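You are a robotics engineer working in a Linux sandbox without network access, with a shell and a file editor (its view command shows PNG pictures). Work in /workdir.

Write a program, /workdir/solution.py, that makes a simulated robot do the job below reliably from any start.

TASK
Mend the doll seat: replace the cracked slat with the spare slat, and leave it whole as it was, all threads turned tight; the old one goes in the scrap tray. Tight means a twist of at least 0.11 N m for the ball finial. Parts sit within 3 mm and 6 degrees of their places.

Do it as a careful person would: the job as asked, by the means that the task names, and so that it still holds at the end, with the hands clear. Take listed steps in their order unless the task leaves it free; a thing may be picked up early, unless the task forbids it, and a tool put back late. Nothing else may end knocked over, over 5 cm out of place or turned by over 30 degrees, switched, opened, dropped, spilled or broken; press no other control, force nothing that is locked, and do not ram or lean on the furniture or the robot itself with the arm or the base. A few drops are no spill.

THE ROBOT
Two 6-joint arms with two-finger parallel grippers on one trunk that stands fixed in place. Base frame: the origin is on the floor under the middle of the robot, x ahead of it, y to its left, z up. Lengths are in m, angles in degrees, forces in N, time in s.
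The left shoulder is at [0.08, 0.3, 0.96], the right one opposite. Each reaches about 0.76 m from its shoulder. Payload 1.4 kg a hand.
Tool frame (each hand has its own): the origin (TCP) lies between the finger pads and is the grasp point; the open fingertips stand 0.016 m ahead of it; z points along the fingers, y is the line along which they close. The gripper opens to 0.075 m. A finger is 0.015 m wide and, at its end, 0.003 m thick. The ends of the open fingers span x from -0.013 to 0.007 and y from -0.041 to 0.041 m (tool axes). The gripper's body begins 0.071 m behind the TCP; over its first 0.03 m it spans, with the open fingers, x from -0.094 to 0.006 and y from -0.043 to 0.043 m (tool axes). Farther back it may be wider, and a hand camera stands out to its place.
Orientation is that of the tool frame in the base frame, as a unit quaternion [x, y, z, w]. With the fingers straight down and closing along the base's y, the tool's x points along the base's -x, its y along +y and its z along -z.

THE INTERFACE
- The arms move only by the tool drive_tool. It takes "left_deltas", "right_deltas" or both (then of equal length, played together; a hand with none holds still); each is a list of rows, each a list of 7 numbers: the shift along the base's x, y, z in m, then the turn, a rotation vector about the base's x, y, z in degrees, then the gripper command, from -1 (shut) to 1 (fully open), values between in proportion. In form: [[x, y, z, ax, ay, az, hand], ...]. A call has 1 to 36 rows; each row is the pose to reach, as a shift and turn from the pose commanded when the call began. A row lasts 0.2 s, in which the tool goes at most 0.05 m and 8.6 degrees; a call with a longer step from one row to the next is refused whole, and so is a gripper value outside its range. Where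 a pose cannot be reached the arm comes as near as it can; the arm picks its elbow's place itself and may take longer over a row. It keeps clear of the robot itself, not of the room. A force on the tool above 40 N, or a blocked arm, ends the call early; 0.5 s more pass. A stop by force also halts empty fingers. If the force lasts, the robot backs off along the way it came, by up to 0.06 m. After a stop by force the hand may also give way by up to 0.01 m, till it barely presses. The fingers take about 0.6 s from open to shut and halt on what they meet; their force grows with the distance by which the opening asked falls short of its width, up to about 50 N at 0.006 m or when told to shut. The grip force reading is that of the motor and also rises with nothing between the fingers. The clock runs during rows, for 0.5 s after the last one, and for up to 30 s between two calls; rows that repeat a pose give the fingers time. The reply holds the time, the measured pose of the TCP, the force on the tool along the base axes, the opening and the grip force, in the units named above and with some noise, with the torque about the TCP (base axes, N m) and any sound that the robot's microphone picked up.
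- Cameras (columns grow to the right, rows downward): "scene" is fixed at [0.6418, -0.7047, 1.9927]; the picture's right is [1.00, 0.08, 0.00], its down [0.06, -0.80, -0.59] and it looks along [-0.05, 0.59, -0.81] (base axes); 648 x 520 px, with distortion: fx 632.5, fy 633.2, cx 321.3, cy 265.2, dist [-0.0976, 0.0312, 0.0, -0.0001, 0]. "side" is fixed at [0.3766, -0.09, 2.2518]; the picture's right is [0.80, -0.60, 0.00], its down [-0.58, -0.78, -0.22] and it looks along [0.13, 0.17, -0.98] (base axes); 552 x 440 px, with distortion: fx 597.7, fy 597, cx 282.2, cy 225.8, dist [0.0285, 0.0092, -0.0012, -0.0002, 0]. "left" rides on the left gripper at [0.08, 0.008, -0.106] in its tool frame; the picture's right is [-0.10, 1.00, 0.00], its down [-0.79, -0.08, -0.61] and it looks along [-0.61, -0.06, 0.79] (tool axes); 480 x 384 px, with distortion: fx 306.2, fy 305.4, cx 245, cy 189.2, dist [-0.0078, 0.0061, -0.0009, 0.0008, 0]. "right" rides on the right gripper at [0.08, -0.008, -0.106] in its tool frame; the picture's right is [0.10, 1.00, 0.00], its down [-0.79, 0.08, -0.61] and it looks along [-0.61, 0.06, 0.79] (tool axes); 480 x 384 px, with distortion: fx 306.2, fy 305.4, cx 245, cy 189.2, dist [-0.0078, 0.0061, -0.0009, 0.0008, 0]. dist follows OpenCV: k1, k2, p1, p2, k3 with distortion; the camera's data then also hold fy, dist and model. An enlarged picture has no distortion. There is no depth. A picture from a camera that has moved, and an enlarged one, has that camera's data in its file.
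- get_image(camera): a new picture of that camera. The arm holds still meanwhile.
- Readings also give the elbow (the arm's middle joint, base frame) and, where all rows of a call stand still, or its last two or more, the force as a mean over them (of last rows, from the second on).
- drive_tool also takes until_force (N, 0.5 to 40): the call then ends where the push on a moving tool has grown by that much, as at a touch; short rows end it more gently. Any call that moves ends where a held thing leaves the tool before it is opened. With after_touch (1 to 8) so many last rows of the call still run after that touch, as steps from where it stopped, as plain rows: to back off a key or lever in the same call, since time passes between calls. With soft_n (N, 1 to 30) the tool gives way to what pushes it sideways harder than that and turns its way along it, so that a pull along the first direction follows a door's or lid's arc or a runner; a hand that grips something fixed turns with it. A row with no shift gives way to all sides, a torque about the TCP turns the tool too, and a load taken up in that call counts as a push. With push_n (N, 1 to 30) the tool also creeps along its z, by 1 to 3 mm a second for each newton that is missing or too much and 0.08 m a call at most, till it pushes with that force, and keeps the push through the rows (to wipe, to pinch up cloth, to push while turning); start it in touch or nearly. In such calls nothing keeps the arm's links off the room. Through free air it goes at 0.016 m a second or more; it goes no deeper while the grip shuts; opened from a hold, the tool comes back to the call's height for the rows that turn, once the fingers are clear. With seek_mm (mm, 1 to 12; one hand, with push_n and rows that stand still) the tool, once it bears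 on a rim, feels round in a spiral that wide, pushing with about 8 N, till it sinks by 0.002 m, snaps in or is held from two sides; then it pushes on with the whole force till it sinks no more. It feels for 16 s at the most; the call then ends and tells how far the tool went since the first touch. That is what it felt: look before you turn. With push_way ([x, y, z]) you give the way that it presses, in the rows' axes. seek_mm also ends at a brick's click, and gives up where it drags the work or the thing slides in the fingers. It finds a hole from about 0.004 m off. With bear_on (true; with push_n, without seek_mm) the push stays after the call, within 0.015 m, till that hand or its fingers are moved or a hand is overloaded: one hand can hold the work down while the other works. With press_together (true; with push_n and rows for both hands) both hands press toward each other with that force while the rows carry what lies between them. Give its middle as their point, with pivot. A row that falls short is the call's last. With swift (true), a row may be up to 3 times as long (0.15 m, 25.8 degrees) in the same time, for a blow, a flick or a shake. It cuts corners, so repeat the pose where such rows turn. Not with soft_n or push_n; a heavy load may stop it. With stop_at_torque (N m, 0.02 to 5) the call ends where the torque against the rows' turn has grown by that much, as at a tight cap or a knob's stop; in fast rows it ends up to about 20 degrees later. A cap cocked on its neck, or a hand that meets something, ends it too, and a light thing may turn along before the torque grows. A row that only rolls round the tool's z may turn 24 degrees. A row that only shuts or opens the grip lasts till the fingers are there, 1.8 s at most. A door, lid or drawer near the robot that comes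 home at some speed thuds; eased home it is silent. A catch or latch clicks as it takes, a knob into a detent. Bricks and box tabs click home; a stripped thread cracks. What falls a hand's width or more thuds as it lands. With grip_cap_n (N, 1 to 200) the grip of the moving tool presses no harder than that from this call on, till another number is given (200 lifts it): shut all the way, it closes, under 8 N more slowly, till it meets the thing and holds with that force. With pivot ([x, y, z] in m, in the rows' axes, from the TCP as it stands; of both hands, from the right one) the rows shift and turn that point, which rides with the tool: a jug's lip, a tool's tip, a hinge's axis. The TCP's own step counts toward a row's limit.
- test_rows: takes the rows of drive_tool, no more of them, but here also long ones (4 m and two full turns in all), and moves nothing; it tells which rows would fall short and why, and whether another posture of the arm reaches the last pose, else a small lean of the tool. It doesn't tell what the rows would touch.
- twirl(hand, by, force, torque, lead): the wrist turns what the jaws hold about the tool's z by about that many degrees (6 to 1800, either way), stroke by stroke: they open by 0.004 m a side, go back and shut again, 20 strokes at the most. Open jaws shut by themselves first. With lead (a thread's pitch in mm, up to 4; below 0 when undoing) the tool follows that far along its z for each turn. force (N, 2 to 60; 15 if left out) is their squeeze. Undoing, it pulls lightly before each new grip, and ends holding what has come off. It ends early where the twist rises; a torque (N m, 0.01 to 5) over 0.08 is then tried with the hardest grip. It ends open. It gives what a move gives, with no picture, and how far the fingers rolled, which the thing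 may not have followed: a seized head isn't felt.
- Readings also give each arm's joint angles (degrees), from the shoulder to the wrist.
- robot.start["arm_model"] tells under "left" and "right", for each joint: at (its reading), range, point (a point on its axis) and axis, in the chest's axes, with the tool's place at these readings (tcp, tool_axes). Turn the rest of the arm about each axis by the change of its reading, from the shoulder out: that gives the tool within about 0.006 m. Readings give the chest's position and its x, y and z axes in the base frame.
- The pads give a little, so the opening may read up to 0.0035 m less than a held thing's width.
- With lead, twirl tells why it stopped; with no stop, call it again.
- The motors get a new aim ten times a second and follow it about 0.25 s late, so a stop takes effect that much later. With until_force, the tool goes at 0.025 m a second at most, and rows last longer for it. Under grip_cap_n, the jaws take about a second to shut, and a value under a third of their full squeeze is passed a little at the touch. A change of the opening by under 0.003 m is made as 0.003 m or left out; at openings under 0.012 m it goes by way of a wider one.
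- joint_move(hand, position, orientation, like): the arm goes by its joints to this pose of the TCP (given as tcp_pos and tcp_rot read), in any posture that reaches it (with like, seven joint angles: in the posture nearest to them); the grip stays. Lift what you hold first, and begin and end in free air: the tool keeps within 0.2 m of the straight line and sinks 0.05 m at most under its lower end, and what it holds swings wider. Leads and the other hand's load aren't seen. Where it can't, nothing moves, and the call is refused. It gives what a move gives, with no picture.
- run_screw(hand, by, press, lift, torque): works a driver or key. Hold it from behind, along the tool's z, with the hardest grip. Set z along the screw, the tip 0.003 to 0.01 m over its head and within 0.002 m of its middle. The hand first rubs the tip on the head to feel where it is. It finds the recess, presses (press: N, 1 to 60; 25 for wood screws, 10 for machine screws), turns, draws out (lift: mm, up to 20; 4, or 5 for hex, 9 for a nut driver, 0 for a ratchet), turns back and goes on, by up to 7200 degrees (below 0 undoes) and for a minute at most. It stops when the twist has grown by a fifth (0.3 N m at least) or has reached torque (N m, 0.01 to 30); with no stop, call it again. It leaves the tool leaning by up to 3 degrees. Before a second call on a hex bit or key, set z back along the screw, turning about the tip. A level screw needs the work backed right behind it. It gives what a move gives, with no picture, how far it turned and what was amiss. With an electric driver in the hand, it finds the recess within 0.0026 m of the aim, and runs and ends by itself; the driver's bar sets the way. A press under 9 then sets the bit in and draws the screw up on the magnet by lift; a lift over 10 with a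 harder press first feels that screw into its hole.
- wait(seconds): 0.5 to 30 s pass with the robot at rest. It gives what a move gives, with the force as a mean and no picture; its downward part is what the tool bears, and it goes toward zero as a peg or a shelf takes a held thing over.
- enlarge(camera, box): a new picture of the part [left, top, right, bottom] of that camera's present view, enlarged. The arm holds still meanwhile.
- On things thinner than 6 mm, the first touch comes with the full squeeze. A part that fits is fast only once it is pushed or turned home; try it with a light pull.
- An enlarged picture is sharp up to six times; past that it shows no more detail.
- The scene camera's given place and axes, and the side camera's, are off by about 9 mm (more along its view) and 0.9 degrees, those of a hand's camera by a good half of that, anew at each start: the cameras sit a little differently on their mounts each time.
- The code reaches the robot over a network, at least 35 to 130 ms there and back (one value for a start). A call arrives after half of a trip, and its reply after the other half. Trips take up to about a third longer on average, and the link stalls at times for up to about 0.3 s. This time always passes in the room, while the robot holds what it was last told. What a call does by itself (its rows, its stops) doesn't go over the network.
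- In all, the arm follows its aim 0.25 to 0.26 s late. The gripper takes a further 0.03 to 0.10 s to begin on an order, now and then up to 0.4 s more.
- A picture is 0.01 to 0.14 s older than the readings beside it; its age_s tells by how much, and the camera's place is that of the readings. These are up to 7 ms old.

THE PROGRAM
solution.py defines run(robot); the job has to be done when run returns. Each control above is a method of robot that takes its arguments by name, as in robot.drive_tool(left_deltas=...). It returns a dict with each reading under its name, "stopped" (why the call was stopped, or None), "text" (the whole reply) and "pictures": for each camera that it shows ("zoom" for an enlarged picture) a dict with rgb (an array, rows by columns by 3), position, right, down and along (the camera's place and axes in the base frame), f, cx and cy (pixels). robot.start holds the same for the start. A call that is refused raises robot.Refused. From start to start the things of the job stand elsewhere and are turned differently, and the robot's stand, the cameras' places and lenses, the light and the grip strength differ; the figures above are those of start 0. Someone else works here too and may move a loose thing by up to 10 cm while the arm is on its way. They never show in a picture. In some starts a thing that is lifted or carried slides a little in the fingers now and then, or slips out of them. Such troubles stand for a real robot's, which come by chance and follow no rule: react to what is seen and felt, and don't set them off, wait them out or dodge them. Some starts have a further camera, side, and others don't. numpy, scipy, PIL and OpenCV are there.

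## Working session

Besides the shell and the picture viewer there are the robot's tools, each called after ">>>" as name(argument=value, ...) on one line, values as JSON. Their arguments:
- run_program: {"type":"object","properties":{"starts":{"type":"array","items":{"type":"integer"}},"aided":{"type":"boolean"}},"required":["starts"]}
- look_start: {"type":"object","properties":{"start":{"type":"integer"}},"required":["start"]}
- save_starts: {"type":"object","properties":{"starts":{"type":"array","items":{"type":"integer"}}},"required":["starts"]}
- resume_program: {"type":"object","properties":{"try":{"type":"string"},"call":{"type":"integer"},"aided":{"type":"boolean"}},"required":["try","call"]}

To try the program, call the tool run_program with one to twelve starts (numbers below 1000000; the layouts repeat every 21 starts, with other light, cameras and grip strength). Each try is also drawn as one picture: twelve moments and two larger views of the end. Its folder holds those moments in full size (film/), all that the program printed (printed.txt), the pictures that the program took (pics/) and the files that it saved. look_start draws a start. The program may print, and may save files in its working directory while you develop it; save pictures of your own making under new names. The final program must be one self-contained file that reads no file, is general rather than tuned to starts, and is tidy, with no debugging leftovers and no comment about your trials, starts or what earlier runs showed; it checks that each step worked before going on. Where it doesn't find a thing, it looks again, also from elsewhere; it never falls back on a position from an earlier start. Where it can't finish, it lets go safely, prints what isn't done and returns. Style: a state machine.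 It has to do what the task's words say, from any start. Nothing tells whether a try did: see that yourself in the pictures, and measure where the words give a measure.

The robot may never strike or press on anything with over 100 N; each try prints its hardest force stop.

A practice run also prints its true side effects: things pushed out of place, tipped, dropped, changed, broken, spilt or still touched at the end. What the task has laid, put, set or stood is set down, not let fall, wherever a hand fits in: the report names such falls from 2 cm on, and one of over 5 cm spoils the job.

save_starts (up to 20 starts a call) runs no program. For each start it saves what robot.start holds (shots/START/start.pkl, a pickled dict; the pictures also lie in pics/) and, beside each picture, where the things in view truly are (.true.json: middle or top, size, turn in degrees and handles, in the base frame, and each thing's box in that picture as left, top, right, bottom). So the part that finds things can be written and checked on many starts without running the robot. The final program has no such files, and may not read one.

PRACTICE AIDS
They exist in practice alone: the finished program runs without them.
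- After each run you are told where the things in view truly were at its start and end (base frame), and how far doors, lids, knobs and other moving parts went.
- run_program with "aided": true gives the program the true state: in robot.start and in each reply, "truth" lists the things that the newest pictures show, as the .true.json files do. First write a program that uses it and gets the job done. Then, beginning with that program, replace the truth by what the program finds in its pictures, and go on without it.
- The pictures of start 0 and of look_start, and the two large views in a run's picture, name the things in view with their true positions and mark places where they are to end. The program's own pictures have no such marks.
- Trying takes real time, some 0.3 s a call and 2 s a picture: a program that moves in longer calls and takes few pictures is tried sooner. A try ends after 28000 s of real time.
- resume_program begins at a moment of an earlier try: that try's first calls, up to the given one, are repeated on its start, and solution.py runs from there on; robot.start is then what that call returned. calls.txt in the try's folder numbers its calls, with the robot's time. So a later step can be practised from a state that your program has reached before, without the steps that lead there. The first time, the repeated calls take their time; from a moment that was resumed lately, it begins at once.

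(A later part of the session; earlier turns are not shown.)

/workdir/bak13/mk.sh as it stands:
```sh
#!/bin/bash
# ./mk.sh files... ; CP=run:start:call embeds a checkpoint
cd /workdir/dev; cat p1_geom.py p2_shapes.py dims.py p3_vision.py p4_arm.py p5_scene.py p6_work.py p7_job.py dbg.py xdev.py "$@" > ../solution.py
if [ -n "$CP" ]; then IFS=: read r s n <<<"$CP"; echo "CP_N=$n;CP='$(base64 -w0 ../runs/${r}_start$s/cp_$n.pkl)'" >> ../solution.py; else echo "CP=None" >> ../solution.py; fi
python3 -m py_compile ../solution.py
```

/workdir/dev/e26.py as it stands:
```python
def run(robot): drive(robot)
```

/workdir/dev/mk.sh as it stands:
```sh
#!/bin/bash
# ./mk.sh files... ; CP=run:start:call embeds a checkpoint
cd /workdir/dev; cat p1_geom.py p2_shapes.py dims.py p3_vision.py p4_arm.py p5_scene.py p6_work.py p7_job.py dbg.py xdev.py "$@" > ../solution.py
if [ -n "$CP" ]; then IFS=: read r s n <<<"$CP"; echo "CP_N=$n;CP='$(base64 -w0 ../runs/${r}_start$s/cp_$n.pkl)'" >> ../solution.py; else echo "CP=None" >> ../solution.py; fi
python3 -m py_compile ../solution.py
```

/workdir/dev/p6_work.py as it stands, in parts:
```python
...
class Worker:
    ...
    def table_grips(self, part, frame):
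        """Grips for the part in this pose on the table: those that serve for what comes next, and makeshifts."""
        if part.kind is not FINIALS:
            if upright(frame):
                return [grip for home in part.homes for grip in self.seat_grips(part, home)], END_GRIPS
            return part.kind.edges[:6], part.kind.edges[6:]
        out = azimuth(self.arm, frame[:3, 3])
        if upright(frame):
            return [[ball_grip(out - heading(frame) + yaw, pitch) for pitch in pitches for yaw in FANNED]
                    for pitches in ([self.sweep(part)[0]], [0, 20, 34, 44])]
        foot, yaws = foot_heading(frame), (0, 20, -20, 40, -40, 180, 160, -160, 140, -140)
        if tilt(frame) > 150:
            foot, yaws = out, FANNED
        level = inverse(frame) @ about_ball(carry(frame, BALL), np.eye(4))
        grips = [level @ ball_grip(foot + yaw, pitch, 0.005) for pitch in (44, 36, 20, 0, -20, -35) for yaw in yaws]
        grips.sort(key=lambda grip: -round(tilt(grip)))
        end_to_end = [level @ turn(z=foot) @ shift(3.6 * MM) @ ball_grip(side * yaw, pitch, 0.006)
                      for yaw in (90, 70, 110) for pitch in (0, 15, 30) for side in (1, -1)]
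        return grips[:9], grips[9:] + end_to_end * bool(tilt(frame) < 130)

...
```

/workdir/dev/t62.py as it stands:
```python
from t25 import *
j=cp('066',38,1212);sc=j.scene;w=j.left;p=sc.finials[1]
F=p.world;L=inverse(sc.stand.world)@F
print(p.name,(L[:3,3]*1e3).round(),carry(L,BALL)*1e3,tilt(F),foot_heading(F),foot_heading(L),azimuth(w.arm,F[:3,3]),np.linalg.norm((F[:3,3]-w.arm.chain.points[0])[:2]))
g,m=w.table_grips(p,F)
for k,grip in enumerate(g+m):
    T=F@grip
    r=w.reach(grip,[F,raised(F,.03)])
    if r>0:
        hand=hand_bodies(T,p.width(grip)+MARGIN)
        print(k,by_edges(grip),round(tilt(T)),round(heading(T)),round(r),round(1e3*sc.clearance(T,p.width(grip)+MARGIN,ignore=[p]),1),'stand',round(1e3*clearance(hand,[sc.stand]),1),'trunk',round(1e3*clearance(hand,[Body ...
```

```bash
cd /workdir/dev; sed -i 's/for yaw in (90, 70, 110) for pitch in (0, 15, 30) for side in (1, -1)/for yaw in (90, 70, 110) for pitch in (0, 15, -15, 30, -30) for side in (1, -1)/' p6_work.py; CP=063:38:1195 ./mk.sh e26.py; python3 t62.py | grep True
```

```text
61 True 180 -135 42 5.8 stand 5.8 trunk 8.7
63 True 165 -135 26 -14.6 stand 4.0 trunk -14.6
65 True 165 -135 43 2.2 stand 2.2 trunk 29.0
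67 True 150 -135 10 -1.9 stand 2.7 trunk -1.9
69 True 150 -135 26 -0.9 stand -0.9 trunk 40.0
71 True 180 -115 41 -0.0 stand -0.0 trunk 26.8
73 True 165 -115 26 -0.1 stand -0.1 trunk 16.8
75 True 165 -115 44 -1.4 stand -1.4 trunk 40.0
77 True 150 -115 12 0.3 stand 0.3 trunk 15.3
79 True 150 -115 28 -1.7 stand -1.7 trunk 40.0
81 True 180 -155 42 -3.9 stand -0.0 trunk -3.9
83 True 165 -155 26 -17.9 stand 0.3 trunk -17.9
85 True 165 -155 44 -1.0 stand -1.0 trunk 22.1
87 True 150 -155 12 -10.2 stand 0.3 trunk -10.2
89 True 150 -155 27 -1.8 stand -1.6 trunk 40.0
```

>>> resume_program(try="063_start38", call=1195, aided=true)

```text
start 38: the program ran to its end; ended at 2802 s after 572 calls; force stops 0; side effects: none; picture: runs/067_start38/film.png
truly, at the start (base frame, m): doll seat frame middle [0.468, 0.306, 0.815], turned -86.0 degrees; spare slat middle [0.21, 0.453, 0.746], turned -46.0 degrees; back slat middle [0.527, 0.311, 0.835], turned -86.0 degrees; back slat middle [0.527, 0.311, 0.869], turned -86.0 degrees; top rail middle [0.527, 0.311, 0.903], turned -86.0 degrees; ball finial middle [0.521, 0.382, 0.916], turned -86.0 degrees; ball finial middle [0.532, 0.239, 0.916], turned -86.0 degrees; cracked slat middle [0.527, 0.311, 0.801], turned -86.0 degrees; scrap top [0.654, 0.015, 0.724], turned -67.0 degrees; slat stand middle [0.231, 0.474, 0.73], turned -46.0 degrees; scrap tray middle [0.654, 0.015, 0.737], turned -67.0 degrees
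truly, at the end (base frame, m): doll seat frame middle [0.468, 0.309, 0.815], turned -85.0 degrees; spare slat middle [0.527, 0.314, 0.801], turned 95.0 degrees; back slat middle [0.527, 0.314, 0.835], turned -85.0 degrees; back slat middle [0.527, 0.314, 0.869], turned -85.0 degrees; top rail middle [0.527, 0.314, 0.903], turned -85.0 degrees; ball finial middle [0.521, 0.386, 0.916], turned -12.0 degrees; ball finial middle [0.533, 0.243, 0.916], turned 39.0 degrees; cracked slat middle [0.661, 0.024, 0.728], turned -47.0 degrees; scrap top [0.651, 0.015, 0.724], turned -68.0 degrees; slat stand middle [0.231, 0.476, 0.73], turned -46.0 degrees
park: the left arm cannot reach [0.51 0.6  0.77]
Done: the seat is mended.
```

```bash
cd /workdir/runs; grep -v "look#\|align" 067_start38/log.txt | cut -c1-200 | head -70; grep "felt" 067_start38/log.txt
```

```text
## cp 1195 fetch left finial t=1780.9
## cp 1211 views t=1806.6
1807 find left finial 82 90 3 [233. 478. 741.] 88 -79
      truth ('ball fi', 341, 457, 744, -28.0, 0) ('ball fi', 247, 459, 741, 45.0, 90)
   REPLY 1212 left hand would fall short row 4 (row 4: the arm would meet the robot's body; short by 0.017 m and 0.0 degrees; no clear posture reaches the last pose from here; it does with the tool tu
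1807 fetch by left [-10.09   1.36  15.88 -73.78 -57.57  60.5 ]
## cp 1233 park left finial t=1860.4
1860 place [113.83 288.66  11.45  73.37  68.78 -83.85]
TROUBLE 1875.6 park Trouble('the left arm cannot reach [0.51 0.6  0.77]') ['park', 'set_down', 'move', 'plan']
## cp 1242 recover  t=1875.6
## cp 1247 park left finial t=1884.1
1884 place [ 41.13 249.    11.51  71.75  65.15 -70.48]
1903 sink 12.2 of 13.5
1904 sink 3.8 of 13.5
1906 down [ 2.14  6.22  9.6  -0.18 -1.09  1.17]
      truth ('ball fi', 341, 457, 744, -28.0, 0) ('ball fi', 433, 608, 732, -52.0, 85)
## cp 1270 fetch left finial t=1909.4
## cp 1286 views t=1938.2
1938 find left finial 87 89 3 [437. 632. 736.] 91 -35
      truth ('ball fi', 341, 457, 744, -28.0, 0) ('ball fi', 431, 608, 732, -50.0, 90)
1938 fetch by left [ -8.41   0.56  26.24 -81.39   2.71 156.72]
## cp 1307 park left finial t=1972.7
1973 place [-89.99  59.99  11.    -1.47  13.17  23.43]
2002 sink 6.9 of 5.8
2004 sink 3.6 of 5.8
2006 sink 0.5 of 5.8
2007 down [ 0.44 -1.61 -0.03 -3.16 -1.12  0.44]
      truth ('ball fi', 341, 457, 744, -28.0, 0) ('ball fi', 214, 580, 746, 51.0, 11)
## cp 1334 fetch left finial t=2010.2
2010 fetch by left [ -2.88  -4.    24.18  17.03 -33.23  52.4 ]
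## cp 1363 park left finial t=2046.2
2046 place [180.   250.     0.     0.37   0.38 -13.03]
2063 sink 13.2 of 14.3
2064 sink 10.2 of 14.3
2066 sink 0.9 of 14.3
2067 down [ 0.45 -0.02 -1.09 -0.67  2.03  0.03]
      truth ('ball fi', 341, 457, 744, -28.0, 0) ('ball fi', 537, 523, 736, 14.0, 1)
## cp 1382 fetch left finial t=2070.6
2071 fetch by left [ -0.33  -3.32  25.34  14.7  -16.24  83.34]
## cp 1403 fit left finial t=2094.1
2114 sink 8.6 of 12.2
2116 sink 0.7 of 12.2
2117 PECK [-0.15  1.55  0.31] spot [0.21 1.52] cot 1.16 drop 0.00 next [ 0.6 -0. ]
      truth ('doll se', 443, 305, 815, -67.0, 0) ('ball fi', 341, 457, 744, -28.0, 0) ('ball fi', 524, 263, 925, 66.0, 1)
2130 sink 8.5 of 12.3
2132 sink 2.8 of 12.3
2133 PECK [ 0.15 -0.5  -3.14] spot [-0.98 -0.39] cot 1.16 drop 2.17 next [ 0.6 -0. ]
      truth ('doll se', 443, 305, 815, -67.0, 0) ('ball fi', 341, 457, 744, -28.0, 0) ('ball fi', 527, 263, 922, 66.0, 0)
2142 seen 5.66 [-0.38  0.26  6.28] 0.4
      truth ('doll se', 443, 305, 815, -66.0, 0) ('ball fi', 341, 457, 744, -28.0, 0) ('ball fi', 526, 263, 921, -93.0, 0)
## cp 1444 tighten left finial t=2141.6
2152 height 185.92 5.66 20 160
      truth ('doll se', 443, 305, 815, -66.0, 0) ('ball fi', 341, 457, 744, -28.0, 0) ('ball fi', 526, 263, 921, -93.0, 0)
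2167 height 185.53 5.21 20 160
      truth ('doll se', 444, 304, 815, -66.0, 0) ('ball fi', 341, 457, 744, -28.0, 0) ('ball fi', 527, 263, 921, 108.0, 0)
2183 height 185.14 4.77 20 160
      truth ('doll se', 443, 305, 815, -66.0, 0) ('ball fi', 341, 457, 744, -28.0, 0) ('ball fi', 526, 263, 921, -53.0, 0)
2199 height 184.65 4.32 20 160
      truth ('doll se', 443, 305, 815, -66.0, 0) ('ball fi', 341, 457, 744, -28.0, 0) ('ball fi', 526, 263, 920, 149.0, 0)
2215 height 184.41 3.88 20 160
      truth ('doll se', 443, 305, 815, -66.0, 0) ('ball fi', 341, 457, 744, -28.0, 0) ('ball fi', 526, 263, 920, -7.0, 0)
2231 height 183.64 3.43 20 170
      truth ('doll se', 443, 305, 815, -66.0, 0) ('ball fi', 341, 457, 744, -28.0, 0) ('ball fi', 526, 263, 919, -162.0, 0)
2248 height 183.28 2.96 20 170
      truth ('doll se', 443, 304, 815, -66.0, 0) ('ball fi', 341, 457, 744, -28.0, 0) ('ball fi', 526, 263, 919, 29.0, 0)
2264 height 182.84 2.49 20 170
      truth ('doll se', 443, 304, 815, -66.0, 0) ('ball fi', 341, 457, 744, -28.0, 0) ('ball fi', 526, 263, 918, -139.0, 0)
2281 height 182.36 2.02 20 170
      truth ('doll se', 443, 304, 815, -66.0, 0) ('ball fi', 341, 457, 744, -28.0, 0) ('ball fi', 527, 263, 918, 53.0, 0)
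2297 height 181.95 1.54 20 170
2379 felt -170 [ 0.    0.04  0.03  0.05  0.03 -0.03  0.02  0.04  0.02  0.    0.04 -0.02  0.    0.07  0.04  0.07]
2414 felt -156 [ 0.    0.02 -0.02  0.04  0.02 -0.01 -0.01  0.    0.02  0.02  0.05  0.03  0.2   0.22  0.21  0.31]
2724 felt -170 [ 0.05  0.   -0.01 -0.04  0.03  0.02  0.04  0.03  0.05  0.02  0.07  0.04  0.07  0.06  0.04  0.01  0.03]
2759 felt -156 [0.01 0.02 0.03 0.01 0.04 0.03 0.06 0.06 0.03 0.02 0.02 0.04 0.07 0.16 0.24 0.25]
```

```bash
cd /workdir/dev; ./mk.sh e26.py; cat > fin.py <<'E'
import re,py_compile
src=''.join(open(f'/workdir/dev/{n}.py').read() for n in 'p1_geom p2_shapes dims p3_vision p4_arm p5_scene p6_work p7_job'.split())
lines=[l for l in src.split('\n') if not l.rstrip().endswith('# dev') and '#DIMS' not in l]
out=re.sub(r'\n{4,}','\n\n\n','\n'.join(l.rstrip() for l in lines)).rstrip()+'\n'
open('/workdir/dev/final.py','w').write(out);py_compile.compile('/workdir/dev/final.py',doraise=True)
L=out.split('\n');print(len(L),'lines');print([ (i+1,len(l)) for i,l in enumerate(L) if len(l)>120])
E
python3 fin.py; python3 -m pyflakes final.py 2>&1 | head; cat p1_geom.py p2_shapes.py
```

```text
2530 lines
[(430, 123), (869, 123), (1276, 123), (1553, 121), (1627, 124), (1703, 122), (1707, 127), (1711, 125), (1735, 125), (1828, 122), (1868, 123), (2051, 124), (2123, 123), (2161, 123), (2244, 126), (2316, 123), (2470, 121)]
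python3.13: No module named pyflakes
from collections import Counter, namedtuple
from dataclasses import dataclass
from functools import partial
from itertools import dropwhile, islice, product

import cv2
import numpy as np
from scipy.ndimage import median_filter
from scipy.optimize import least_squares
from scipy.spatial import ConvexHull
from scipy.spatial.transform import Rotation

MM = 1e-3
DEG = np.pi / 180
TABLE = 0.72


# ---------------------------------------------------------------- poses (4 x 4 matrices)

def rotation(vector):
    angle = np.linalg.norm(vector)
    if angle < 1e-12:
        return np.eye(3)
    x, y, z = np.asarray(vector) / angle
    k = np.array([[0, -z, y], [z, 0, -x], [-y, x, 0]])
    return np.eye(3) + np.sin(angle) * k + (1 - np.cos(angle)) * k @ k


def rotation_vector(matrix):
    return Rotation.from_matrix(matrix).as_rotvec()


def pose(position=(0, 0, 0), matrix=None):
    result = np.eye(4)
    result[:3, 3] = position
    if matrix is not None:
        result[:3, :3] = matrix
    return result


def shift(x=0.0, y=0.0, z=0.0):
    return pose((x, y, z))


def turn(x=0.0, y=0.0, z=0.0):
    """A pure turn by this rotation vector, in degrees."""
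    return pose(matrix=rotation(np.array([x, y, z]) * DEG))


def raised(frame, height):
    return shift(z=height) @ frame


def inverse(frame):
    return pose(-frame[:3, 3] @ frame[:3, :3], frame[:3, :3].T)


def carry(frame, points):
    return np.asarray(points, float) @ frame[:3, :3].T + frame[:3, 3]


def gap(frame, goal):
    """Shift and turn (outer axes) that lead from frame to goal."""
    return np.r_[goal[:3, 3] - frame[:3, 3], rotation_vector(goal[:3, :3] @ frame[:3, :3].T)]


def moved(frame, step):
    return pose(frame[:3, 3] + step[:3], rotation(step[3:]) @ frame[:3, :3])


def heading(frame):
    return np.arctan2(frame[1, 0], frame[0, 0]) / DEG


def tilt(frame):
    return np.arccos(np.clip(frame[2, 2], -1, 1)) / DEG


def wrap(degrees, period=360):
    return (degrees + period / 2) % period - period / 2


def on_table(x, y, yaw=0.0):
    return shift(x, y, TABLE) @ turn(z=yaw)


def fingers_down(yaw=0.0, pitch=0.0):
    """Tool axes: fingers down, camera looking along yaw, fingers swung that way by pitch."""
    return turn(z=yaw) @ turn(y=180 - pitch)


def spread(x, y, z, about_x, about_y, about_z):
    """Standard deviations of a pose, from mm and degrees."""
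    return np.array([x * MM, y * MM, z * MM, about_x * DEG, about_y * DEG, about_z * DEG])


# ---------------------------------------------------------------- shapes (sizes in mm)

UNKNOWN, GREEN, WOOD, IVORY, STEEL, RED, HOLE, HAND = range(8)


class Solid:
    """A convex piece of one material."""

    def __init__(self, points, material):
        self.material = material
        points = np.asarray(points, float) * MM
        hull = ConvexHull(points)
        self.points = points[hull.vertices]
        first = np.unique(hull.equations.round(6), axis=0, return_index=True)[1]
        self.planes = hull.equations[first]
        self.centre = (points.min(0) + points.max(0)) / 2
        self.radius = np.linalg.norm(points - self.centre, axis=1).max()
        normal = hull.equations[:, :3]
        edges = []
        for face, others in enumerate(hull.neighbors):
            for corner, other in enumerate(others):
                if other > face and normal[face] @ normal[other] < 0.99999:
                    ends = np.delete(hull.simplices[face], corner)
                    edges.append([points[ends[0]], points[ends[1]], normal[face], normal[other]])
        self.edges = np.array(edges)
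        along = [np.linspace(a, b, int(np.linalg.norm(b - a) / 0.008) + 2)[1:-1] for a, b in self.edges[:, :2]]
        self.rim = np.concatenate([self.points] + along)

    def distance(self, points):
        """At least how far outside each point lies; below zero inside."""
        return (points @ self.planes[:, :3].T + self.planes[:, 3]).max(-1)

    def hit(self, origin, rays):
        """Distance along each unit ray (inf where it misses) and the normal there."""
        reach = np.full(len(rays), np.inf)
        normals = np.zeros((len(rays), 3))
        to_centre = self.centre - origin
        near = np.nonzero(to_centre @ to_centre - (rays @ to_centre) ** 2 < self.radius ** 2)[0]
        if len(near):
            slope = rays[near] @ self.planes[:, :3].T
            slope[np.abs(slope) < 1e-12] = 1e-12
            cross = -(self.planes[:, :3] @ origin + self.planes[:, 3]) / slope
            entries = np.where(slope < 0, cross, -np.inf)
            entry = entries.max(1)
            inside = (entry > 0) & (entry < np.where(slope > 0, cross, np.inf).min(1))
            reach[near[inside]] = entry[inside]
            normals[near[inside]] = self.planes[entries.argmax(1)[inside], :3]
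        return reach, normals


def block(xs, ys, zs, material, bevel=0.0):
    """A box; bevel is cut off all its edges."""
    points = []
    for full in range(3):
        ranges = [sorted(ends) for ends in (xs, ys, zs)]
        ranges = [(a, b) if i == full else (a + bevel, b - bevel) for i, (a, b) in enumerate(ranges)]
        points += [(x, y, z) for x in ranges[0] for y in ranges[1] for z in ranges[2]]
    return Solid(np.unique(points, axis=0), material)


def plate(outline, half_thickness, material):
    """A convex outline in x and z, drawn out along y."""
    return Solid([(x, y, z) for x, z in outline for y in (-half_thickness, half_thickness)], material)


def turned(profile, material, x=0.0, y=0.0, sides=24):
    """A convex profile of (radius, z) spun about the upright through x, y."""
    angles = np.arange(sides) * 2 * np.pi / sides
    grow = 2 / (1 + np.cos(np.pi / sides))
    return Solid([(x + grow * r * np.cos(a), y + grow * r * np.sin(a), z) for r, z in profile for a in angles],
                 material)

#DIMS
```

>>> run_program(starts=[44,45,46,47,48,49,50,51,52,53,54,55], aided=true)

```text
start 44: the program ran to its end; ended at 2284 s after 1523 calls; force stops 0; side effects: none; picture: runs/068_start44/film.png
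truly, at the start (base frame, m): doll seat frame middle [0.501, 0.189, 0.815], turned -7.0 degrees; spare slat middle [0.256, 0.422, 0.746], turned -53.0 degrees; back slat middle [0.508, 0.248, 0.835], turned -7.0 degrees; back slat middle [0.508, 0.248, 0.869], turned -7.0 degrees; top rail middle [0.508, 0.248, 0.903], turned -7.0 degrees; ball finial middle [0.437, 0.257, 0.916], turned -7.0 degrees; ball finial middle [0.579, 0.239, 0.916], turned -7.0 degrees; cracked slat middle [0.508, 0.248, 0.801], turned -7.0 degrees; scrap top [0.688, -0.031, 0.724], turned -38.0 degrees; slat stand middle [0.28, 0.44, 0.73], turned -53.0 degrees; scrap tray middle [0.688, -0.031, 0.737], turned -38.0 degrees
truly, at the end (base frame, m): doll seat frame middle [0.508, 0.217, 0.815], turned -14.0 degrees; spare slat middle [0.522, 0.274, 0.801], turned 166.0 degrees; back slat middle [0.522, 0.274, 0.835], turned -14.0 degrees; back slat middle [0.522, 0.274, 0.869], turned -14.0 degrees; top rail middle [0.522, 0.274, 0.903], turned -14.0 degrees; ball finial middle [0.452, 0.292, 0.916], turned 153.0 degrees; ball finial middle [0.592, 0.257, 0.916], turned 31.0 degrees; cracked slat middle [0.704, -0.03, 0.728], turned 105.0 degrees; scrap top [0.685, -0.033, 0.724], turned -37.0 degrees; slat stand middle [0.281, 0.441, 0.73], turned -53.0 degrees
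park: the left arm cannot reach [0.55 0.42 0.76]
Done: the seat is mended.

start 45: the program ran to its end; ended at 2533 s after 1502 calls; force stops 0; side effects: none; picture: runs/068_start45/film.png
truly, at the start (base frame, m): doll seat frame middle [0.446, 0.089, 0.815], turned -19.0 degrees; spare slat middle [0.291, 0.289, 0.746], turned -40.0 degrees; back slat middle [0.465, 0.145, 0.835], turned -19.0 degrees; back slat middle [0.465, 0.145, 0.869], turned -19.0 degrees; top rail middle [0.465, 0.145, 0.903], turned -19.0 degrees; ball finial middle [0.396, 0.168, 0.916], turned -19.0 degrees; ball finial middle [0.533, 0.122, 0.916], turned -19.0 degrees; cracked slat middle [0.465, 0.145, 0.801], turned -19.0 degrees; scrap top [0.737, -0.176, 0.724], turned -66.0 degrees; slat stand middle [0.311, 0.312, 0.73], turned -40.0 degrees; scrap tray middle [0.737, -0.176, 0.737], turned -66.0 degrees
truly, at the end (base frame, m): doll seat frame middle [0.457, 0.119, 0.815], turned -27.0 degrees; spare slat middle [0.484, 0.172, 0.801], turned -27.0 degrees; back slat middle [0.483, 0.172, 0.835], turned -27.0 degrees; back slat middle [0.483, 0.171, 0.869], turned -27.0 degrees; top rail middle [0.484, 0.171, 0.903], turned -27.0 degrees; ball finial middle [0.57, 0.34, 0.735], turned -61.0 degrees; ball finial middle [0.417, 0.471, 0.732], turned -72.0 degrees; cracked slat middle [0.746, -0.187, 0.728], turned 103.0 degrees; scrap top [0.733, -0.176, 0.724], turned -64.0 degrees; slat stand middle [0.311, 0.313, 0.73], turned -40.0 degrees
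park: the left arm cannot reach [0.49 0.57 0.78]
fetch: the left finial is not to be seen
park: the left arm cannot reach [0.42 0.48 0.76]
fetch: the left finial is not to be seen
search: the left finial is not to be seen
fetch: the left finial is not to be seen
fetch: the left finial is not to be seen
recover: the left arm was stopped: stopped in row 23 (left hand): the arm was blocked (forearm on something outside); the commanded pose is now the measured one
recover: the left arm was stopped: stopped in row 5 (left hand): the arm was blocked; the commanded pose is now the measured one
recover: the left arm was stopped: stopped in row 6 (left hand): the arm was blocked; the commanded pose is now the measured one
fetch: the left arm was stopped: stopped in row 7 (left hand): the arm was blocked; the commanded pose is now the measured one
fetch: the left arm was stopped: stopped in row 7 (left hand): the arm was blocked (hand on something outside); the commanded pose is now the measured one
Not done: the right finial is not in its place; the left finial is not in its place; the right finial is not tight; the left finial is not tight; the seat is not back where it stood

start 46: the program ran to its end; ended at 1342 s after 833 calls; force stops 0; side effects: none; picture: runs/068_start46/film.png
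truly, at the start (base frame, m): doll seat frame middle [0.444, 0.078, 0.815], turned 2.0 degrees; spare slat middle [0.199, 0.287, 0.746], turned -37.0 degrees; back slat middle [0.442, 0.137, 0.835], turned 2.0 degrees; back slat middle [0.442, 0.137, 0.869], turned 2.0 degrees; top rail middle [0.442, 0.137, 0.903], turned 2.0 degrees; ball finial middle [0.37, 0.134, 0.916], turned 2.0 degrees; ball finial middle [0.514, 0.14, 0.916], turned 2.0 degrees; cracked slat middle [0.442, 0.137, 0.801], turned 2.0 degrees; scrap top [0.636, -0.122, 0.724], turned -56.0 degrees; slat stand middle [0.216, 0.311, 0.73], turned -37.0 degrees; scrap tray middle [0.636, -0.122, 0.737], turned -56.0 degrees
truly, at the end (base frame, m): 
park: the slat stand is not to be seen
park: something is in the way of the spare slat
park: something is in the way of the spare slat
park: something is in the way of the spare slat
park: there is no room for the spare slat
park: there is no room for the spare slat
park: there is no room for the spare slat
Not done: the middle slat is not in its place; the top slat is not in its place; the top rail is not in its place; the right finial is not in its place; the left finial is not in its place; the spare slat is not in its place; the right finial is not tight; the left finial is not tight

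start 47: the program ran to its end; ended at 2502 s after 1652 calls; force stops 0; side effects: none; picture: runs/068_start47/film.png
truly, at the start (base frame, m): doll seat frame middle [0.385, 0.087, 0.815], turned -16.0 degrees; spare slat middle [0.209, 0.315, 0.746], turned -54.0 degrees; back slat middle [0.401, 0.144, 0.835], turned -16.0 degrees; back slat middle [0.401, 0.144, 0.869], turned -16.0 degrees; top rail middle [0.401, 0.144, 0.903], turned -16.0 degrees; ball finial middle [0.332, 0.164, 0.916], turned -16.0 degrees; ball finial middle [0.471, 0.124, 0.916], turned -16.0 degrees; cracked slat middle [0.401, 0.144, 0.801], turned -16.0 degrees; scrap top [0.601, -0.091, 0.724], turned -34.0 degrees; slat stand middle [0.233, 0.332, 0.73], turned -54.0 degrees; scrap tray middle [0.601, -0.091, 0.737], turned -34.0 degrees
truly, at the end (base frame, m): doll seat frame middle [0.407, 0.09, 0.815], turned -15.0 degrees; spare slat middle [0.422, 0.147, 0.801], turned -15.0 degrees; back slat middle [0.422, 0.147, 0.835], turned -15.0 degrees; back slat middle [0.422, 0.147, 0.869], turned -15.0 degrees; top rail middle [0.422, 0.147, 0.903], turned -15.0 degrees; ball finial middle [0.353, 0.166, 0.916], turned 80.0 degrees; ball finial middle [0.492, 0.128, 0.916], turned 69.0 degrees; cracked slat middle [0.623, -0.116, 0.741], turned 124.0 degrees; scrap top [0.601, -0.091, 0.724], turned -34.0 degrees; slat stand middle [0.234, 0.333, 0.73], turned -54.0 degrees; scrap tray middle [0.601, -0.091, 0.737], turned -34.0 degrees
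scrap: the right arm was stopped: row 1 (row 1: the arm can't take that pose from this posture; short by 0.01 m and 0.0 degrees)
fit: the seat is not to be seen
Done: the seat is mended.

start 48: the program ran to its end; ended at 2371 s after 1474 calls; force stops 0; side effects: none; picture: runs/068_start48/film.png
truly, at the start (base frame, m): doll seat frame middle [0.484, 0.177, 0.815], turned 4.0 degrees; spare slat middle [0.235, 0.44, 0.746], turned -61.0 degrees; back slat middle [0.48, 0.236, 0.835], turned 4.0 degrees; back slat middle [0.48, 0.236, 0.869], turned 4.0 degrees; top rail middle [0.48, 0.236, 0.903], turned 4.0 degrees; ball finial middle [0.408, 0.231, 0.916], turned 4.0 degrees; ball finial middle [0.552, 0.241, 0.916], turned 4.0 degrees; cracked slat middle [0.48, 0.236, 0.801], turned 4.0 degrees; scrap top [0.676, -0.037, 0.724], turned -77.0 degrees; slat stand middle [0.262, 0.455, 0.73], turned -61.0 degrees; scrap tray middle [0.676, -0.037, 0.737], turned -77.0 degrees
truly, at the end (base frame, m): doll seat frame middle [0.488, 0.2, 0.815], turned 1.0 degrees; spare slat middle [0.487, 0.258, 0.801], turned -178.0 degrees; back slat middle [0.486, 0.259, 0.835], turned 2.0 degrees; back slat middle [0.486, 0.259, 0.869], turned 1.0 degrees; top rail middle [0.487, 0.258, 0.903], turned 2.0 degrees; ball finial middle [0.415, 0.257, 0.916], turned 108.0 degrees; ball finial middle [0.559, 0.261, 0.916], turned 82.0 degrees; cracked slat middle [0.691, -0.054, 0.728], turned 111.0 degrees; scrap top [0.675, -0.038, 0.724], turned -76.0 degrees; slat stand middle [0.262, 0.455, 0.73], turned -60.0 degrees
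hand_over: the right arm cannot reach [0.57 0.09 1.09]
hand_over: the right arm cannot reach [0.57 0.1  1.1 ]
Done: the seat is mended.

start 49: the program ran to its end; ended at 2241 s after 1475 calls; force stops 0; side effects: none; picture: runs/068_start49/film.png
truly, at the start (base frame, m): doll seat frame middle [0.445, 0.078, 0.815], turned -17.0 degrees; spare slat middle [0.194, 0.344, 0.746], turned -53.0 degrees; back slat middle [0.463, 0.134, 0.835], turned -17.0 degrees; back slat middle [0.463, 0.134, 0.869], turned -17.0 degrees; top rail middle [0.463, 0.134, 0.903], turned -17.0 degrees; ball finial middle [0.394, 0.156, 0.916], turned -17.0 degrees; ball finial middle [0.532, 0.113, 0.916], turned -17.0 degrees; cracked slat middle [0.463, 0.134, 0.801], turned -17.0 degrees; scrap top [0.646, -0.096, 0.724], turned -84.0 degrees; slat stand middle [0.218, 0.362, 0.73], turned -53.0 degrees; scrap tray middle [0.646, -0.096, 0.737], turned -84.0 degrees
truly, at the end (base frame, m): doll seat frame middle [0.454, 0.093, 0.815], turned -23.0 degrees; spare slat middle [0.478, 0.147, 0.801], turned -23.0 degrees; back slat middle [0.477, 0.148, 0.835], turned -23.0 degrees; back slat middle [0.477, 0.147, 0.869], turned -23.0 degrees; top rail middle [0.476, 0.148, 0.903], turned -23.0 degrees; ball finial middle [0.411, 0.176, 0.916], turned 81.0 degrees; ball finial middle [0.544, 0.119, 0.916], turned 9.0 degrees; cracked slat middle [0.659, -0.123, 0.728], turned 111.0 degrees; scrap top [0.644, -0.098, 0.724], turned -83.0 degrees; slat stand middle [0.219, 0.363, 0.73], turned -53.0 degrees; scrap tray middle [0.644, -0.098, 0.737], turned -83.0 degrees
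Done: the seat is mended.

start 50: the program ran to its end; ended at 2115 s after 1294 calls; force stops 0; side effects: none; picture: runs/068_start50/film.png
truly, at the start (base frame, m): doll seat frame middle [0.371, 0.044, 0.815], turned -8.0 degrees; spare slat middle [0.217, 0.318, 0.746], turned -47.0 degrees; back slat middle [0.379, 0.103, 0.835], turned -8.0 degrees; back slat middle [0.379, 0.103, 0.869], turned -8.0 degrees; top rail middle [0.379, 0.103, 0.903], turned -8.0 degrees; ball finial middle [0.308, 0.113, 0.916], turned -8.0 degrees; ball finial middle [0.451, 0.092, 0.916], turned -8.0 degrees; cracked slat middle [0.379, 0.103, 0.801], turned -8.0 degrees; scrap top [0.601, -0.12, 0.724], turned -50.0 degrees; slat stand middle [0.239, 0.339, 0.73], turned -47.0 degrees; scrap tray middle [0.601, -0.12, 0.737], turned -50.0 degrees
truly, at the end (base frame, m): doll seat frame middle [0.378, 0.046, 0.815], turned -11.0 degrees; spare slat middle [0.389, 0.104, 0.801], turned -11.0 degrees; back slat middle [0.39, 0.104, 0.835], turned -11.0 degrees; back slat middle [0.389, 0.103, 0.869], turned -11.0 degrees; top rail middle [0.39, 0.103, 0.903], turned -11.0 degrees; ball finial middle [0.319, 0.117, 0.916], turned 88.0 degrees; ball finial middle [0.46, 0.09, 0.916], turned 24.0 degrees; cracked slat middle [0.612, -0.129, 0.741], turned 122.0 degrees; scrap top [0.601, -0.12, 0.724], turned -50.0 degrees; slat stand middle [0.239, 0.339, 0.73], turned -48.0 degrees; scrap tray middle [0.601, -0.12, 0.737], turned -50.0 degrees
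Done: the seat is mended.

start 51: the program ran to its end; ended at 2713 s after 1704 calls; force stops 0; side effects: none; picture: runs/068_start51/film.png
truly, at the start (base frame, m): doll seat frame middle [0.404, 0.051, 0.815], turned -10.0 degrees; spare slat middle [0.196, 0.278, 0.746], turned -32.0 degrees; back slat middle [0.414, 0.109, 0.835], turned -10.0 degrees; back slat middle [0.414, 0.109, 0.869], turned -10.0 degrees; top rail middle [0.414, 0.109, 0.903], turned -10.0 degrees; ball finial middle [0.343, 0.121, 0.916], turned -10.0 degrees; ball finial middle [0.485, 0.096, 0.916], turned -10.0 degrees; cracked slat middle [0.414, 0.109, 0.801], turned -10.0 degrees; scrap top [0.622, -0.154, 0.724], turned -61.0 degrees; slat stand middle [0.212, 0.304, 0.73], turned -32.0 degrees; scrap tray middle [0.622, -0.154, 0.737], turned -61.0 degrees
truly, at the end (base frame, m): doll seat frame middle [0.414, 0.064, 0.815], turned -15.0 degrees; spare slat middle [0.43, 0.121, 0.801], turned -15.0 degrees; back slat middle [0.429, 0.122, 0.835], turned -15.0 degrees; back slat middle [0.429, 0.122, 0.869], turned -15.0 degrees; top rail middle [0.429, 0.121, 0.903], turned -15.0 degrees; ball finial middle [0.36, 0.14, 0.916], turned -179.0 degrees; ball finial middle [0.499, 0.103, 0.916], turned -112.0 degrees; cracked slat middle [0.624, -0.186, 0.728], turned 114.0 degrees; scrap top [0.622, -0.154, 0.724], turned -61.0 degrees; slat stand middle [0.212, 0.304, 0.73], turned -32.0 degrees; scrap tray middle [0.622, -0.154, 0.737], turned -61.0 degrees
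park: the slat stand is not to be seen
Done: the seat is mended.

start 52: the program ran to its end; ended at 2336 s after 1494 calls; force stops 0; side effects: none; picture: runs/068_start52/film.png
truly, at the start (base frame, m): doll seat frame middle [0.393, 0.081, 0.815], turned -80.0 degrees; spare slat middle [0.201, 0.386, 0.746], turned -48.0 degrees; back slat middle [0.451, 0.091, 0.835], turned -80.0 degrees; back slat middle [0.451, 0.091, 0.869], turned -80.0 degrees; top rail middle [0.451, 0.091, 0.903], turned -80.0 degrees; ball finial middle [0.438, 0.162, 0.916], turned -80.0 degrees; ball finial middle [0.464, 0.021, 0.916], turned -80.0 degrees; cracked slat middle [0.451, 0.091, 0.801], turned -80.0 degrees; scrap top [0.671, -0.062, 0.724], turned -37.0 degrees; slat stand middle [0.224, 0.406, 0.73], turned -48.0 degrees; scrap tray middle [0.671, -0.062, 0.737], turned -37.0 degrees
truly, at the end (base frame, m): doll seat frame middle [0.406, 0.069, 0.815], turned -72.0 degrees; spare slat middle [0.462, 0.087, 0.801], turned -72.0 degrees; back slat middle [0.462, 0.087, 0.835], turned -72.0 degrees; back slat middle [0.462, 0.087, 0.869], turned -72.0 degrees; top rail middle [0.461, 0.088, 0.903], turned -72.0 degrees; ball finial middle [0.439, 0.156, 0.916], turned -60.0 degrees; ball finial middle [0.485, 0.02, 0.916], turned -53.0 degrees; cracked slat middle [0.661, -0.067, 0.728], turned 115.0 degrees; scrap top [0.669, -0.064, 0.724], turned -37.0 degrees; slat stand middle [0.224, 0.407, 0.73], turned -47.0 degrees
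Done: the seat is mended.

start 53: the program ran to its end; ended at 2130 s after 1335 calls; force stops 0; side effects: none; picture: runs/068_start53/film.png
truly, at the start (base frame, m): doll seat frame middle [0.436, 0.141, 0.815], turned -60.0 degrees; spare slat middle [0.209, 0.38, 0.746], turned -54.0 degrees; back slat middle [0.487, 0.171, 0.835], turned -60.0 degrees; back slat middle [0.487, 0.171, 0.869], turned -60.0 degrees; top rail middle [0.487, 0.171, 0.903], turned -60.0 degrees; ball finial middle [0.451, 0.233, 0.916], turned -60.0 degrees; ball finial middle [0.524, 0.109, 0.916], turned -60.0 degrees; cracked slat middle [0.487, 0.171, 0.801], turned -60.0 degrees; scrap top [0.664, -0.035, 0.724], turned -7.0 degrees; slat stand middle [0.233, 0.398, 0.73], turned -54.0 degrees; scrap tray middle [0.664, -0.035, 0.737], turned -7.0 degrees
truly, at the end (base frame, m): doll seat frame middle [0.429, 0.148, 0.815], turned -64.0 degrees; spare slat middle [0.482, 0.174, 0.801], turned -64.0 degrees; back slat middle [0.482, 0.174, 0.835], turned -64.0 degrees; back slat middle [0.482, 0.174, 0.869], turned -64.0 degrees; top rail middle [0.482, 0.174, 0.903], turned -64.0 degrees; ball finial middle [0.45, 0.239, 0.916], turned 34.0 degrees; ball finial middle [0.514, 0.11, 0.916], turned -43.0 degrees; cracked slat middle [0.669, -0.031, 0.728], turned 110.0 degrees; scrap top [0.666, -0.034, 0.724], turned -7.0 degrees; slat stand middle [0.233, 0.398, 0.73], turned -54.0 degrees; glue bottle middle [0.28, 0.945, 1.106], turned -45.0 degrees
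Done: the seat is mended.

start 54: the program ran to its end; ended at 2365 s after 1509 calls; force stops 0; side effects: none; picture: runs/068_start54/film.png
truly, at the start (base frame, m): doll seat frame middle [0.456, 0.121, 0.815], turned -70.0 degrees; spare slat middle [0.311, 0.411, 0.746], turned -58.0 degrees; back slat middle [0.512, 0.141, 0.835], turned -70.0 degrees; back slat middle [0.512, 0.141, 0.869], turned -70.0 degrees; top rail middle [0.512, 0.141, 0.903], turned -70.0 degrees; ball finial middle [0.487, 0.209, 0.916], turned -70.0 degrees; ball finial middle [0.537, 0.073, 0.916], turned -70.0 degrees; cracked slat middle [0.512, 0.141, 0.801], turned -70.0 degrees; scrap top [0.715, 0.013, 0.724], turned -45.0 degrees; slat stand middle [0.336, 0.427, 0.73], turned -58.0 degrees
truly, at the end (base frame, m): doll seat frame middle [0.461, 0.121, 0.815], turned -69.0 degrees; spare slat middle [0.516, 0.142, 0.801], turned 111.0 degrees; back slat middle [0.516, 0.142, 0.835], turned -69.0 degrees; back slat middle [0.516, 0.142, 0.869], turned -69.0 degrees; top rail middle [0.516, 0.142, 0.903], turned -69.0 degrees; ball finial middle [0.491, 0.21, 0.916], turned 93.0 degrees; ball finial middle [0.542, 0.075, 0.916], turned -67.0 degrees; cracked slat middle [0.697, 0.042, 0.728], turned -40.0 degrees; scrap top [0.705, 0.015, 0.724], turned -46.0 degrees; slat stand middle [0.337, 0.427, 0.73], turned -58.0 degrees
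park: the left arm cannot reach [0.59 0.38 0.77]
park: the left arm cannot reach [0.59 0.38 0.77]
hand_over: the right arm cannot reach [0.58 0.06 1.1 ]
scrap: the cracked slat is not down in the tray
Done: the seat is mended.

start 55: the program ran to its end; ended at 2729 s after 1834 calls; force stops 0; side effects: none; picture: runs/068_start55/film.png
truly, at the start (base frame, m): doll seat frame middle [0.411, 0.13, 0.815], turned -63.0 degrees; spare slat middle [0.21, 0.308, 0.746], turned -60.0 degrees; back slat middle [0.464, 0.157, 0.835], turned -63.0 degrees; back slat middle [0.464, 0.157, 0.869], turned -63.0 degrees; top rail middle [0.464, 0.157, 0.903], turned -63.0 degrees; ball finial middle [0.431, 0.221, 0.916], turned -63.0 degrees; ball finial middle [0.497, 0.094, 0.916], turned -63.0 degrees; cracked slat middle [0.464, 0.157, 0.801], turned -63.0 degrees; scrap top [0.632, -0.151, 0.724], turned -40.0 degrees; slat stand middle [0.236, 0.323, 0.73], turned -60.0 degrees; scrap tray middle [0.632, -0.151, 0.737], turned -40.0 degrees
truly, at the end (base frame, m): doll seat frame middle [0.419, 0.128, 0.815], turned -58.0 degrees; spare slat middle [0.468, 0.159, 0.801], turned -58.0 degrees; back slat middle [0.468, 0.159, 0.835], turned -58.0 degrees; back slat middle [0.469, 0.159, 0.869], turned -58.0 degrees; top rail middle [0.469, 0.159, 0.903], turned 122.0 degrees; ball finial middle [0.43, 0.22, 0.916], turned 30.0 degrees; ball finial middle [0.507, 0.098, 0.916], turned -55.0 degrees; cracked slat middle [0.647, -0.171, 0.728], turned 104.0 degrees; scrap top [0.629, -0.153, 0.724], turned -41.0 degrees; slat stand middle [0.236, 0.323, 0.73], turned -59.0 degrees; scrap tray middle [0.629, -0.153, 0.737], turned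 -41.0 degrees
fetch: the spare slat is not between the fingers
fetch: the top rail is not to be seen
Done: the seat is mended.
```

```bash
cd /workdir/runs; grep -v "look#\|align\|height\|sink" 068_start45/log.txt | grep -v "^      truth ('doll se'" | cut -c1-210 | awk '/cp .* park right finial/,/cp .* remove top rail/' | head -30; echo ......; grep -v "look#\|align\|height\|sink" 068_start45/log.txt | awk '/cp .* fetch left finial/,0' | cut -c1-230 | head -90
```

```text
## cp 149 park right finial t=348.2
348 place [-30.   310.    -0.    -0.14  -0.04  54.77]
TROUBLE 359.6 park Trouble('the left arm cannot reach [0.49 0.57 0.78]') ['park', 'set_down', 'move', 'plan']
## cp 158 recover  t=359.6
## cp 163 park right finial t=367.8
   REPLY 166 left hand would fall short row 1 (row 1: the arm can't take that pose from this posture; short by 0.156 m and 113.0 degrees; another posture of the arm reaches the last pose)
   REPLY 169 left hand would fall short row 1 (row 1: the arm can't take that pose from this posture; short by 0.161 m and 145.0 degrees; another posture of the arm reaches the last pose)
368 place [ 180.    190.      0.      0.04   -0.16 -122.76]
393 down [ 5.01  1.54  9.78 -0.26  0.31  0.05]
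      truth ('ball fi', 570, 340, 736, -61.0, 1) ('ball fi', 530, 130, 916, -16.0, 0)
## cp 189 remove left finial t=396.1
718 seen 5.75 [-1.32 -1.84  8.  ] 0.5
732 seen 5.88 [-3.55 -0.59  9.03] -0.1
736 lift 7.4
   REPLY 376 left hand out of reach, approached as far as the arm can row 1 (row 1: the arm can't take that pose from this posture; short by 0.0 m and 3.0 degrees)
758 seen 6.16 [-1.25 -1.94  8.01] 0.7
763 lift 16.4
## cp 397 park left finial t=765.2
765 place [-30.   310.    -0.    -0.07  -0.13  17.01]
784 down [ 2.27  2.29  3.12 -0.69  1.7  -0.25]
      truth ('ball fi', 570, 340, 735, -61.0, 0) ('ball fi', 490, 568, 736, 31.0, 1)
## cp 415 remove top rail t=787.6
......
## cp 950 fetch left finial t=1471.2
1471 fetch by left [ -2.89  -3.99  24.18  16.96 -33.26  52.2 ]
TROUBLE 1482.4 fetch Missing('the left finial is not to be seen') ['fetch', 'take', 'close_on', 'travel', 'look', 'look']
## cp 957 recover  t=1482.4
## cp 965 search left finial t=1498.3
## cp 1018 shots t=1585.1
      truth ('ball fi', 427, 611, 734, 74.0, 139) ('cracked', 746, -187, 728, 103.0, 90)
1585 find left finial 48 51 6 [412. 615. 746.] 134 179
## cp 1018 fetch left finial t=1585.1
## cp 1024 views t=1624.0
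1624 find left finial 34 34 1 [415. 625. 751.] 140 178
      truth ('ball fi', 570, 340, 735, -61.0, 0) ('ball fi', 427, 611, 734, 74.0, 139)
1624 fetch by left [  -7.08   -8.37   17.72  104.6    76.89 -103.27]
## cp 1046 park left finial t=1653.1
1653 place [ -20.77  206.69   10.18   62.28  101.21 -129.94]
TROUBLE 1668.7 park Trouble('the left arm cannot reach [0.42 0.48 0.76]') ['park', 'set_down', 'move', 'plan']
## cp 1055 recover  t=1668.7
## cp 1060 park left finial t=1678.4
1678 place [ -20.46  206.52   13.61   72.52  106.45 -117.44]
1703 down [ 2.53  0.15  3.16  0.01  1.7  -0.12]
      truth ('ball fi', 570, 340, 735, -61.0, 0) ('ball fi', 416, 478, 732, -80.0, 83)
## cp 1086 fetch left finial t=1706.7
## cp 1102 views t=1735.1
1735 find left finial 25 77 2 [382. 403. 776.] 68 87
TROUBLE 1735.1 fetch Missing('the left finial is not to be seen') ['fetch', 'examine']
## cp 1102 recover  t=1735.1
## cp 1110 search left finial t=1763.6
## cp 1163 shots t=1850.5
      truth ('ball fi', 417, 471, 732, -72.0, 90) ('cracked', 746, -187, 728, 103.0, 90)
1850 find left finial 28 62 5 [200. 398. 802.] 73 47
TROUBLE 1850.5 search Missing('the left finial is not to be seen') ['search']
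## cp 1163 recover  t=1850.5
## cp 1171 search left finial t=1892.4
## cp 1233 shots t=1996.6
      truth ('ball fi', 417, 471, 732, -72.0, 90) ('cracked', 746, -187, 728, 103.0, 90)
1997 find left finial 21 22 6 [225. 495. 777.] 6 1
## cp 1233 fetch left finial t=1996.6
## cp 1249 views t=2050.9
2051 find left finial 81 102 3 [193. 534. 794.] 76 89
      truth ('ball fi', 570, 340, 735, -61.0, 0) ('ball fi', 417, 471, 732, -72.0, 90)
2051 fetch by left [ -11.     -1.01   19.03  120.59  -13.23 -107.73]
## cp 1287 recover  t=2117.4
## cp 1295 search left finial t=2134.4
## cp 1348 shots t=2221.8
      truth ('ball fi', 417, 471, 732, -72.0, 90) ('cracked', 746, -187, 728, 103.0, 90)
2222 find left finial 27 30 4 [181. 530. 761.] 172 -180
## cp 1348 fetch left finial t=2221.8
   REPLY 1351 the left forearm leant on something, up to 16 N 
## cp 1364 views t=2277.3
2277 find left finial 82 99 3 [142. 609. 750.] 174 179
      truth ('ball fi', 570, 340, 735, -61.0, 0) ('ball fi', 417, 471, 732, -72.0, 90)
2277 fetch by left [  7.33  -1.94  11.07  21.05 140.4   -5.08]
## cp 1381 recover  t=2311.3
   REPLY 1384 stopped stopped in row 23 (left hand): the arm was blocked (forearm on something outside); the commanded pose is now the measured one
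   REPLY 1384 the left forearm leant on something, up to 24 N 
   REPLY 1384 stops so far 1
   REPLY 1384 stopped in row 23 (left hand) the arm was blocked (forearm on something outside); the commanded pose is now the measured one
   REPLY 1385 stops so far 1
TROUBLE 2322.4 recover Trouble('the left arm was stopped: stopped in row 23 (left hand): the arm was blocked (forearm on something outside); the commanded pose is now the me ['recover', 'withdraw', 'rest', 'take_up', 'fly', 'go']
## cp 1385 recover  t=2322.4
   REPLY 1386 stops so far 1
   REPLY 1387 stops so far 1
   REPLY 1388 stopped stopped in row 5 (left hand): the arm was blocked; the commanded pose is now the measured one
   REPLY 1388 the left forearm leant on something, up to 39 N 
   REPLY 1388 stops so far 2
   REPLY 1388 stopped in row 5 (left hand) the arm was blocked; the commanded pose is now the measured one
   REPLY 1389 stops so far 2
TROUBLE 2328.4 recover Trouble('the left arm was stopped: stopped in row 5 (left hand): the arm was blocked; the commanded pose is now the measured one') ['recover', 'withdraw', 'rest', 'take_up', 'fly', 'go']
## cp 1389 recover  t=2328.4
   REPLY 1390 stops so far 2
   REPLY 1391 stops so far 2
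   REPLY 1392 stopped stopped in row 6 (left hand): the arm was blocked; the commanded pose is now the measured one
   REPLY 1392 the left forearm leant on something, up to 24 N 
   REPLY 1392 stops so far 3
   REPLY 1392 stopped in row 6 (left hand) the arm was blocked; the commanded pose is now the measured one
   REPLY 1393 stops so far 3
TROUBLE 2334.8 recover Trouble('the left arm was stopped: stopped in row 6 (left hand): the arm was blocked; the commanded pose is now the measured one') ['recover', 'withdraw', 'rest', 'take_up', 'fly', 'go']
## cp 1393 recover  t=2334.8
   REPLY 1394 stops so far 3
   REPLY 1395 stops so far 3
   REPLY 1396 stops so far 3
   REPLY 1397 stops so far 3
   REPLY 1398 stops so far 3
   REPLY 1399 stops so far 3
   REPLY 1400 stops so far 3
   REPLY 1401 stops so far 3
## cp 1401 search left finial t=2347.4
   REPLY 1402 stops so far 3
   REPLY 1403 stops so far 3
   REPLY 1405 stops so far 3
```

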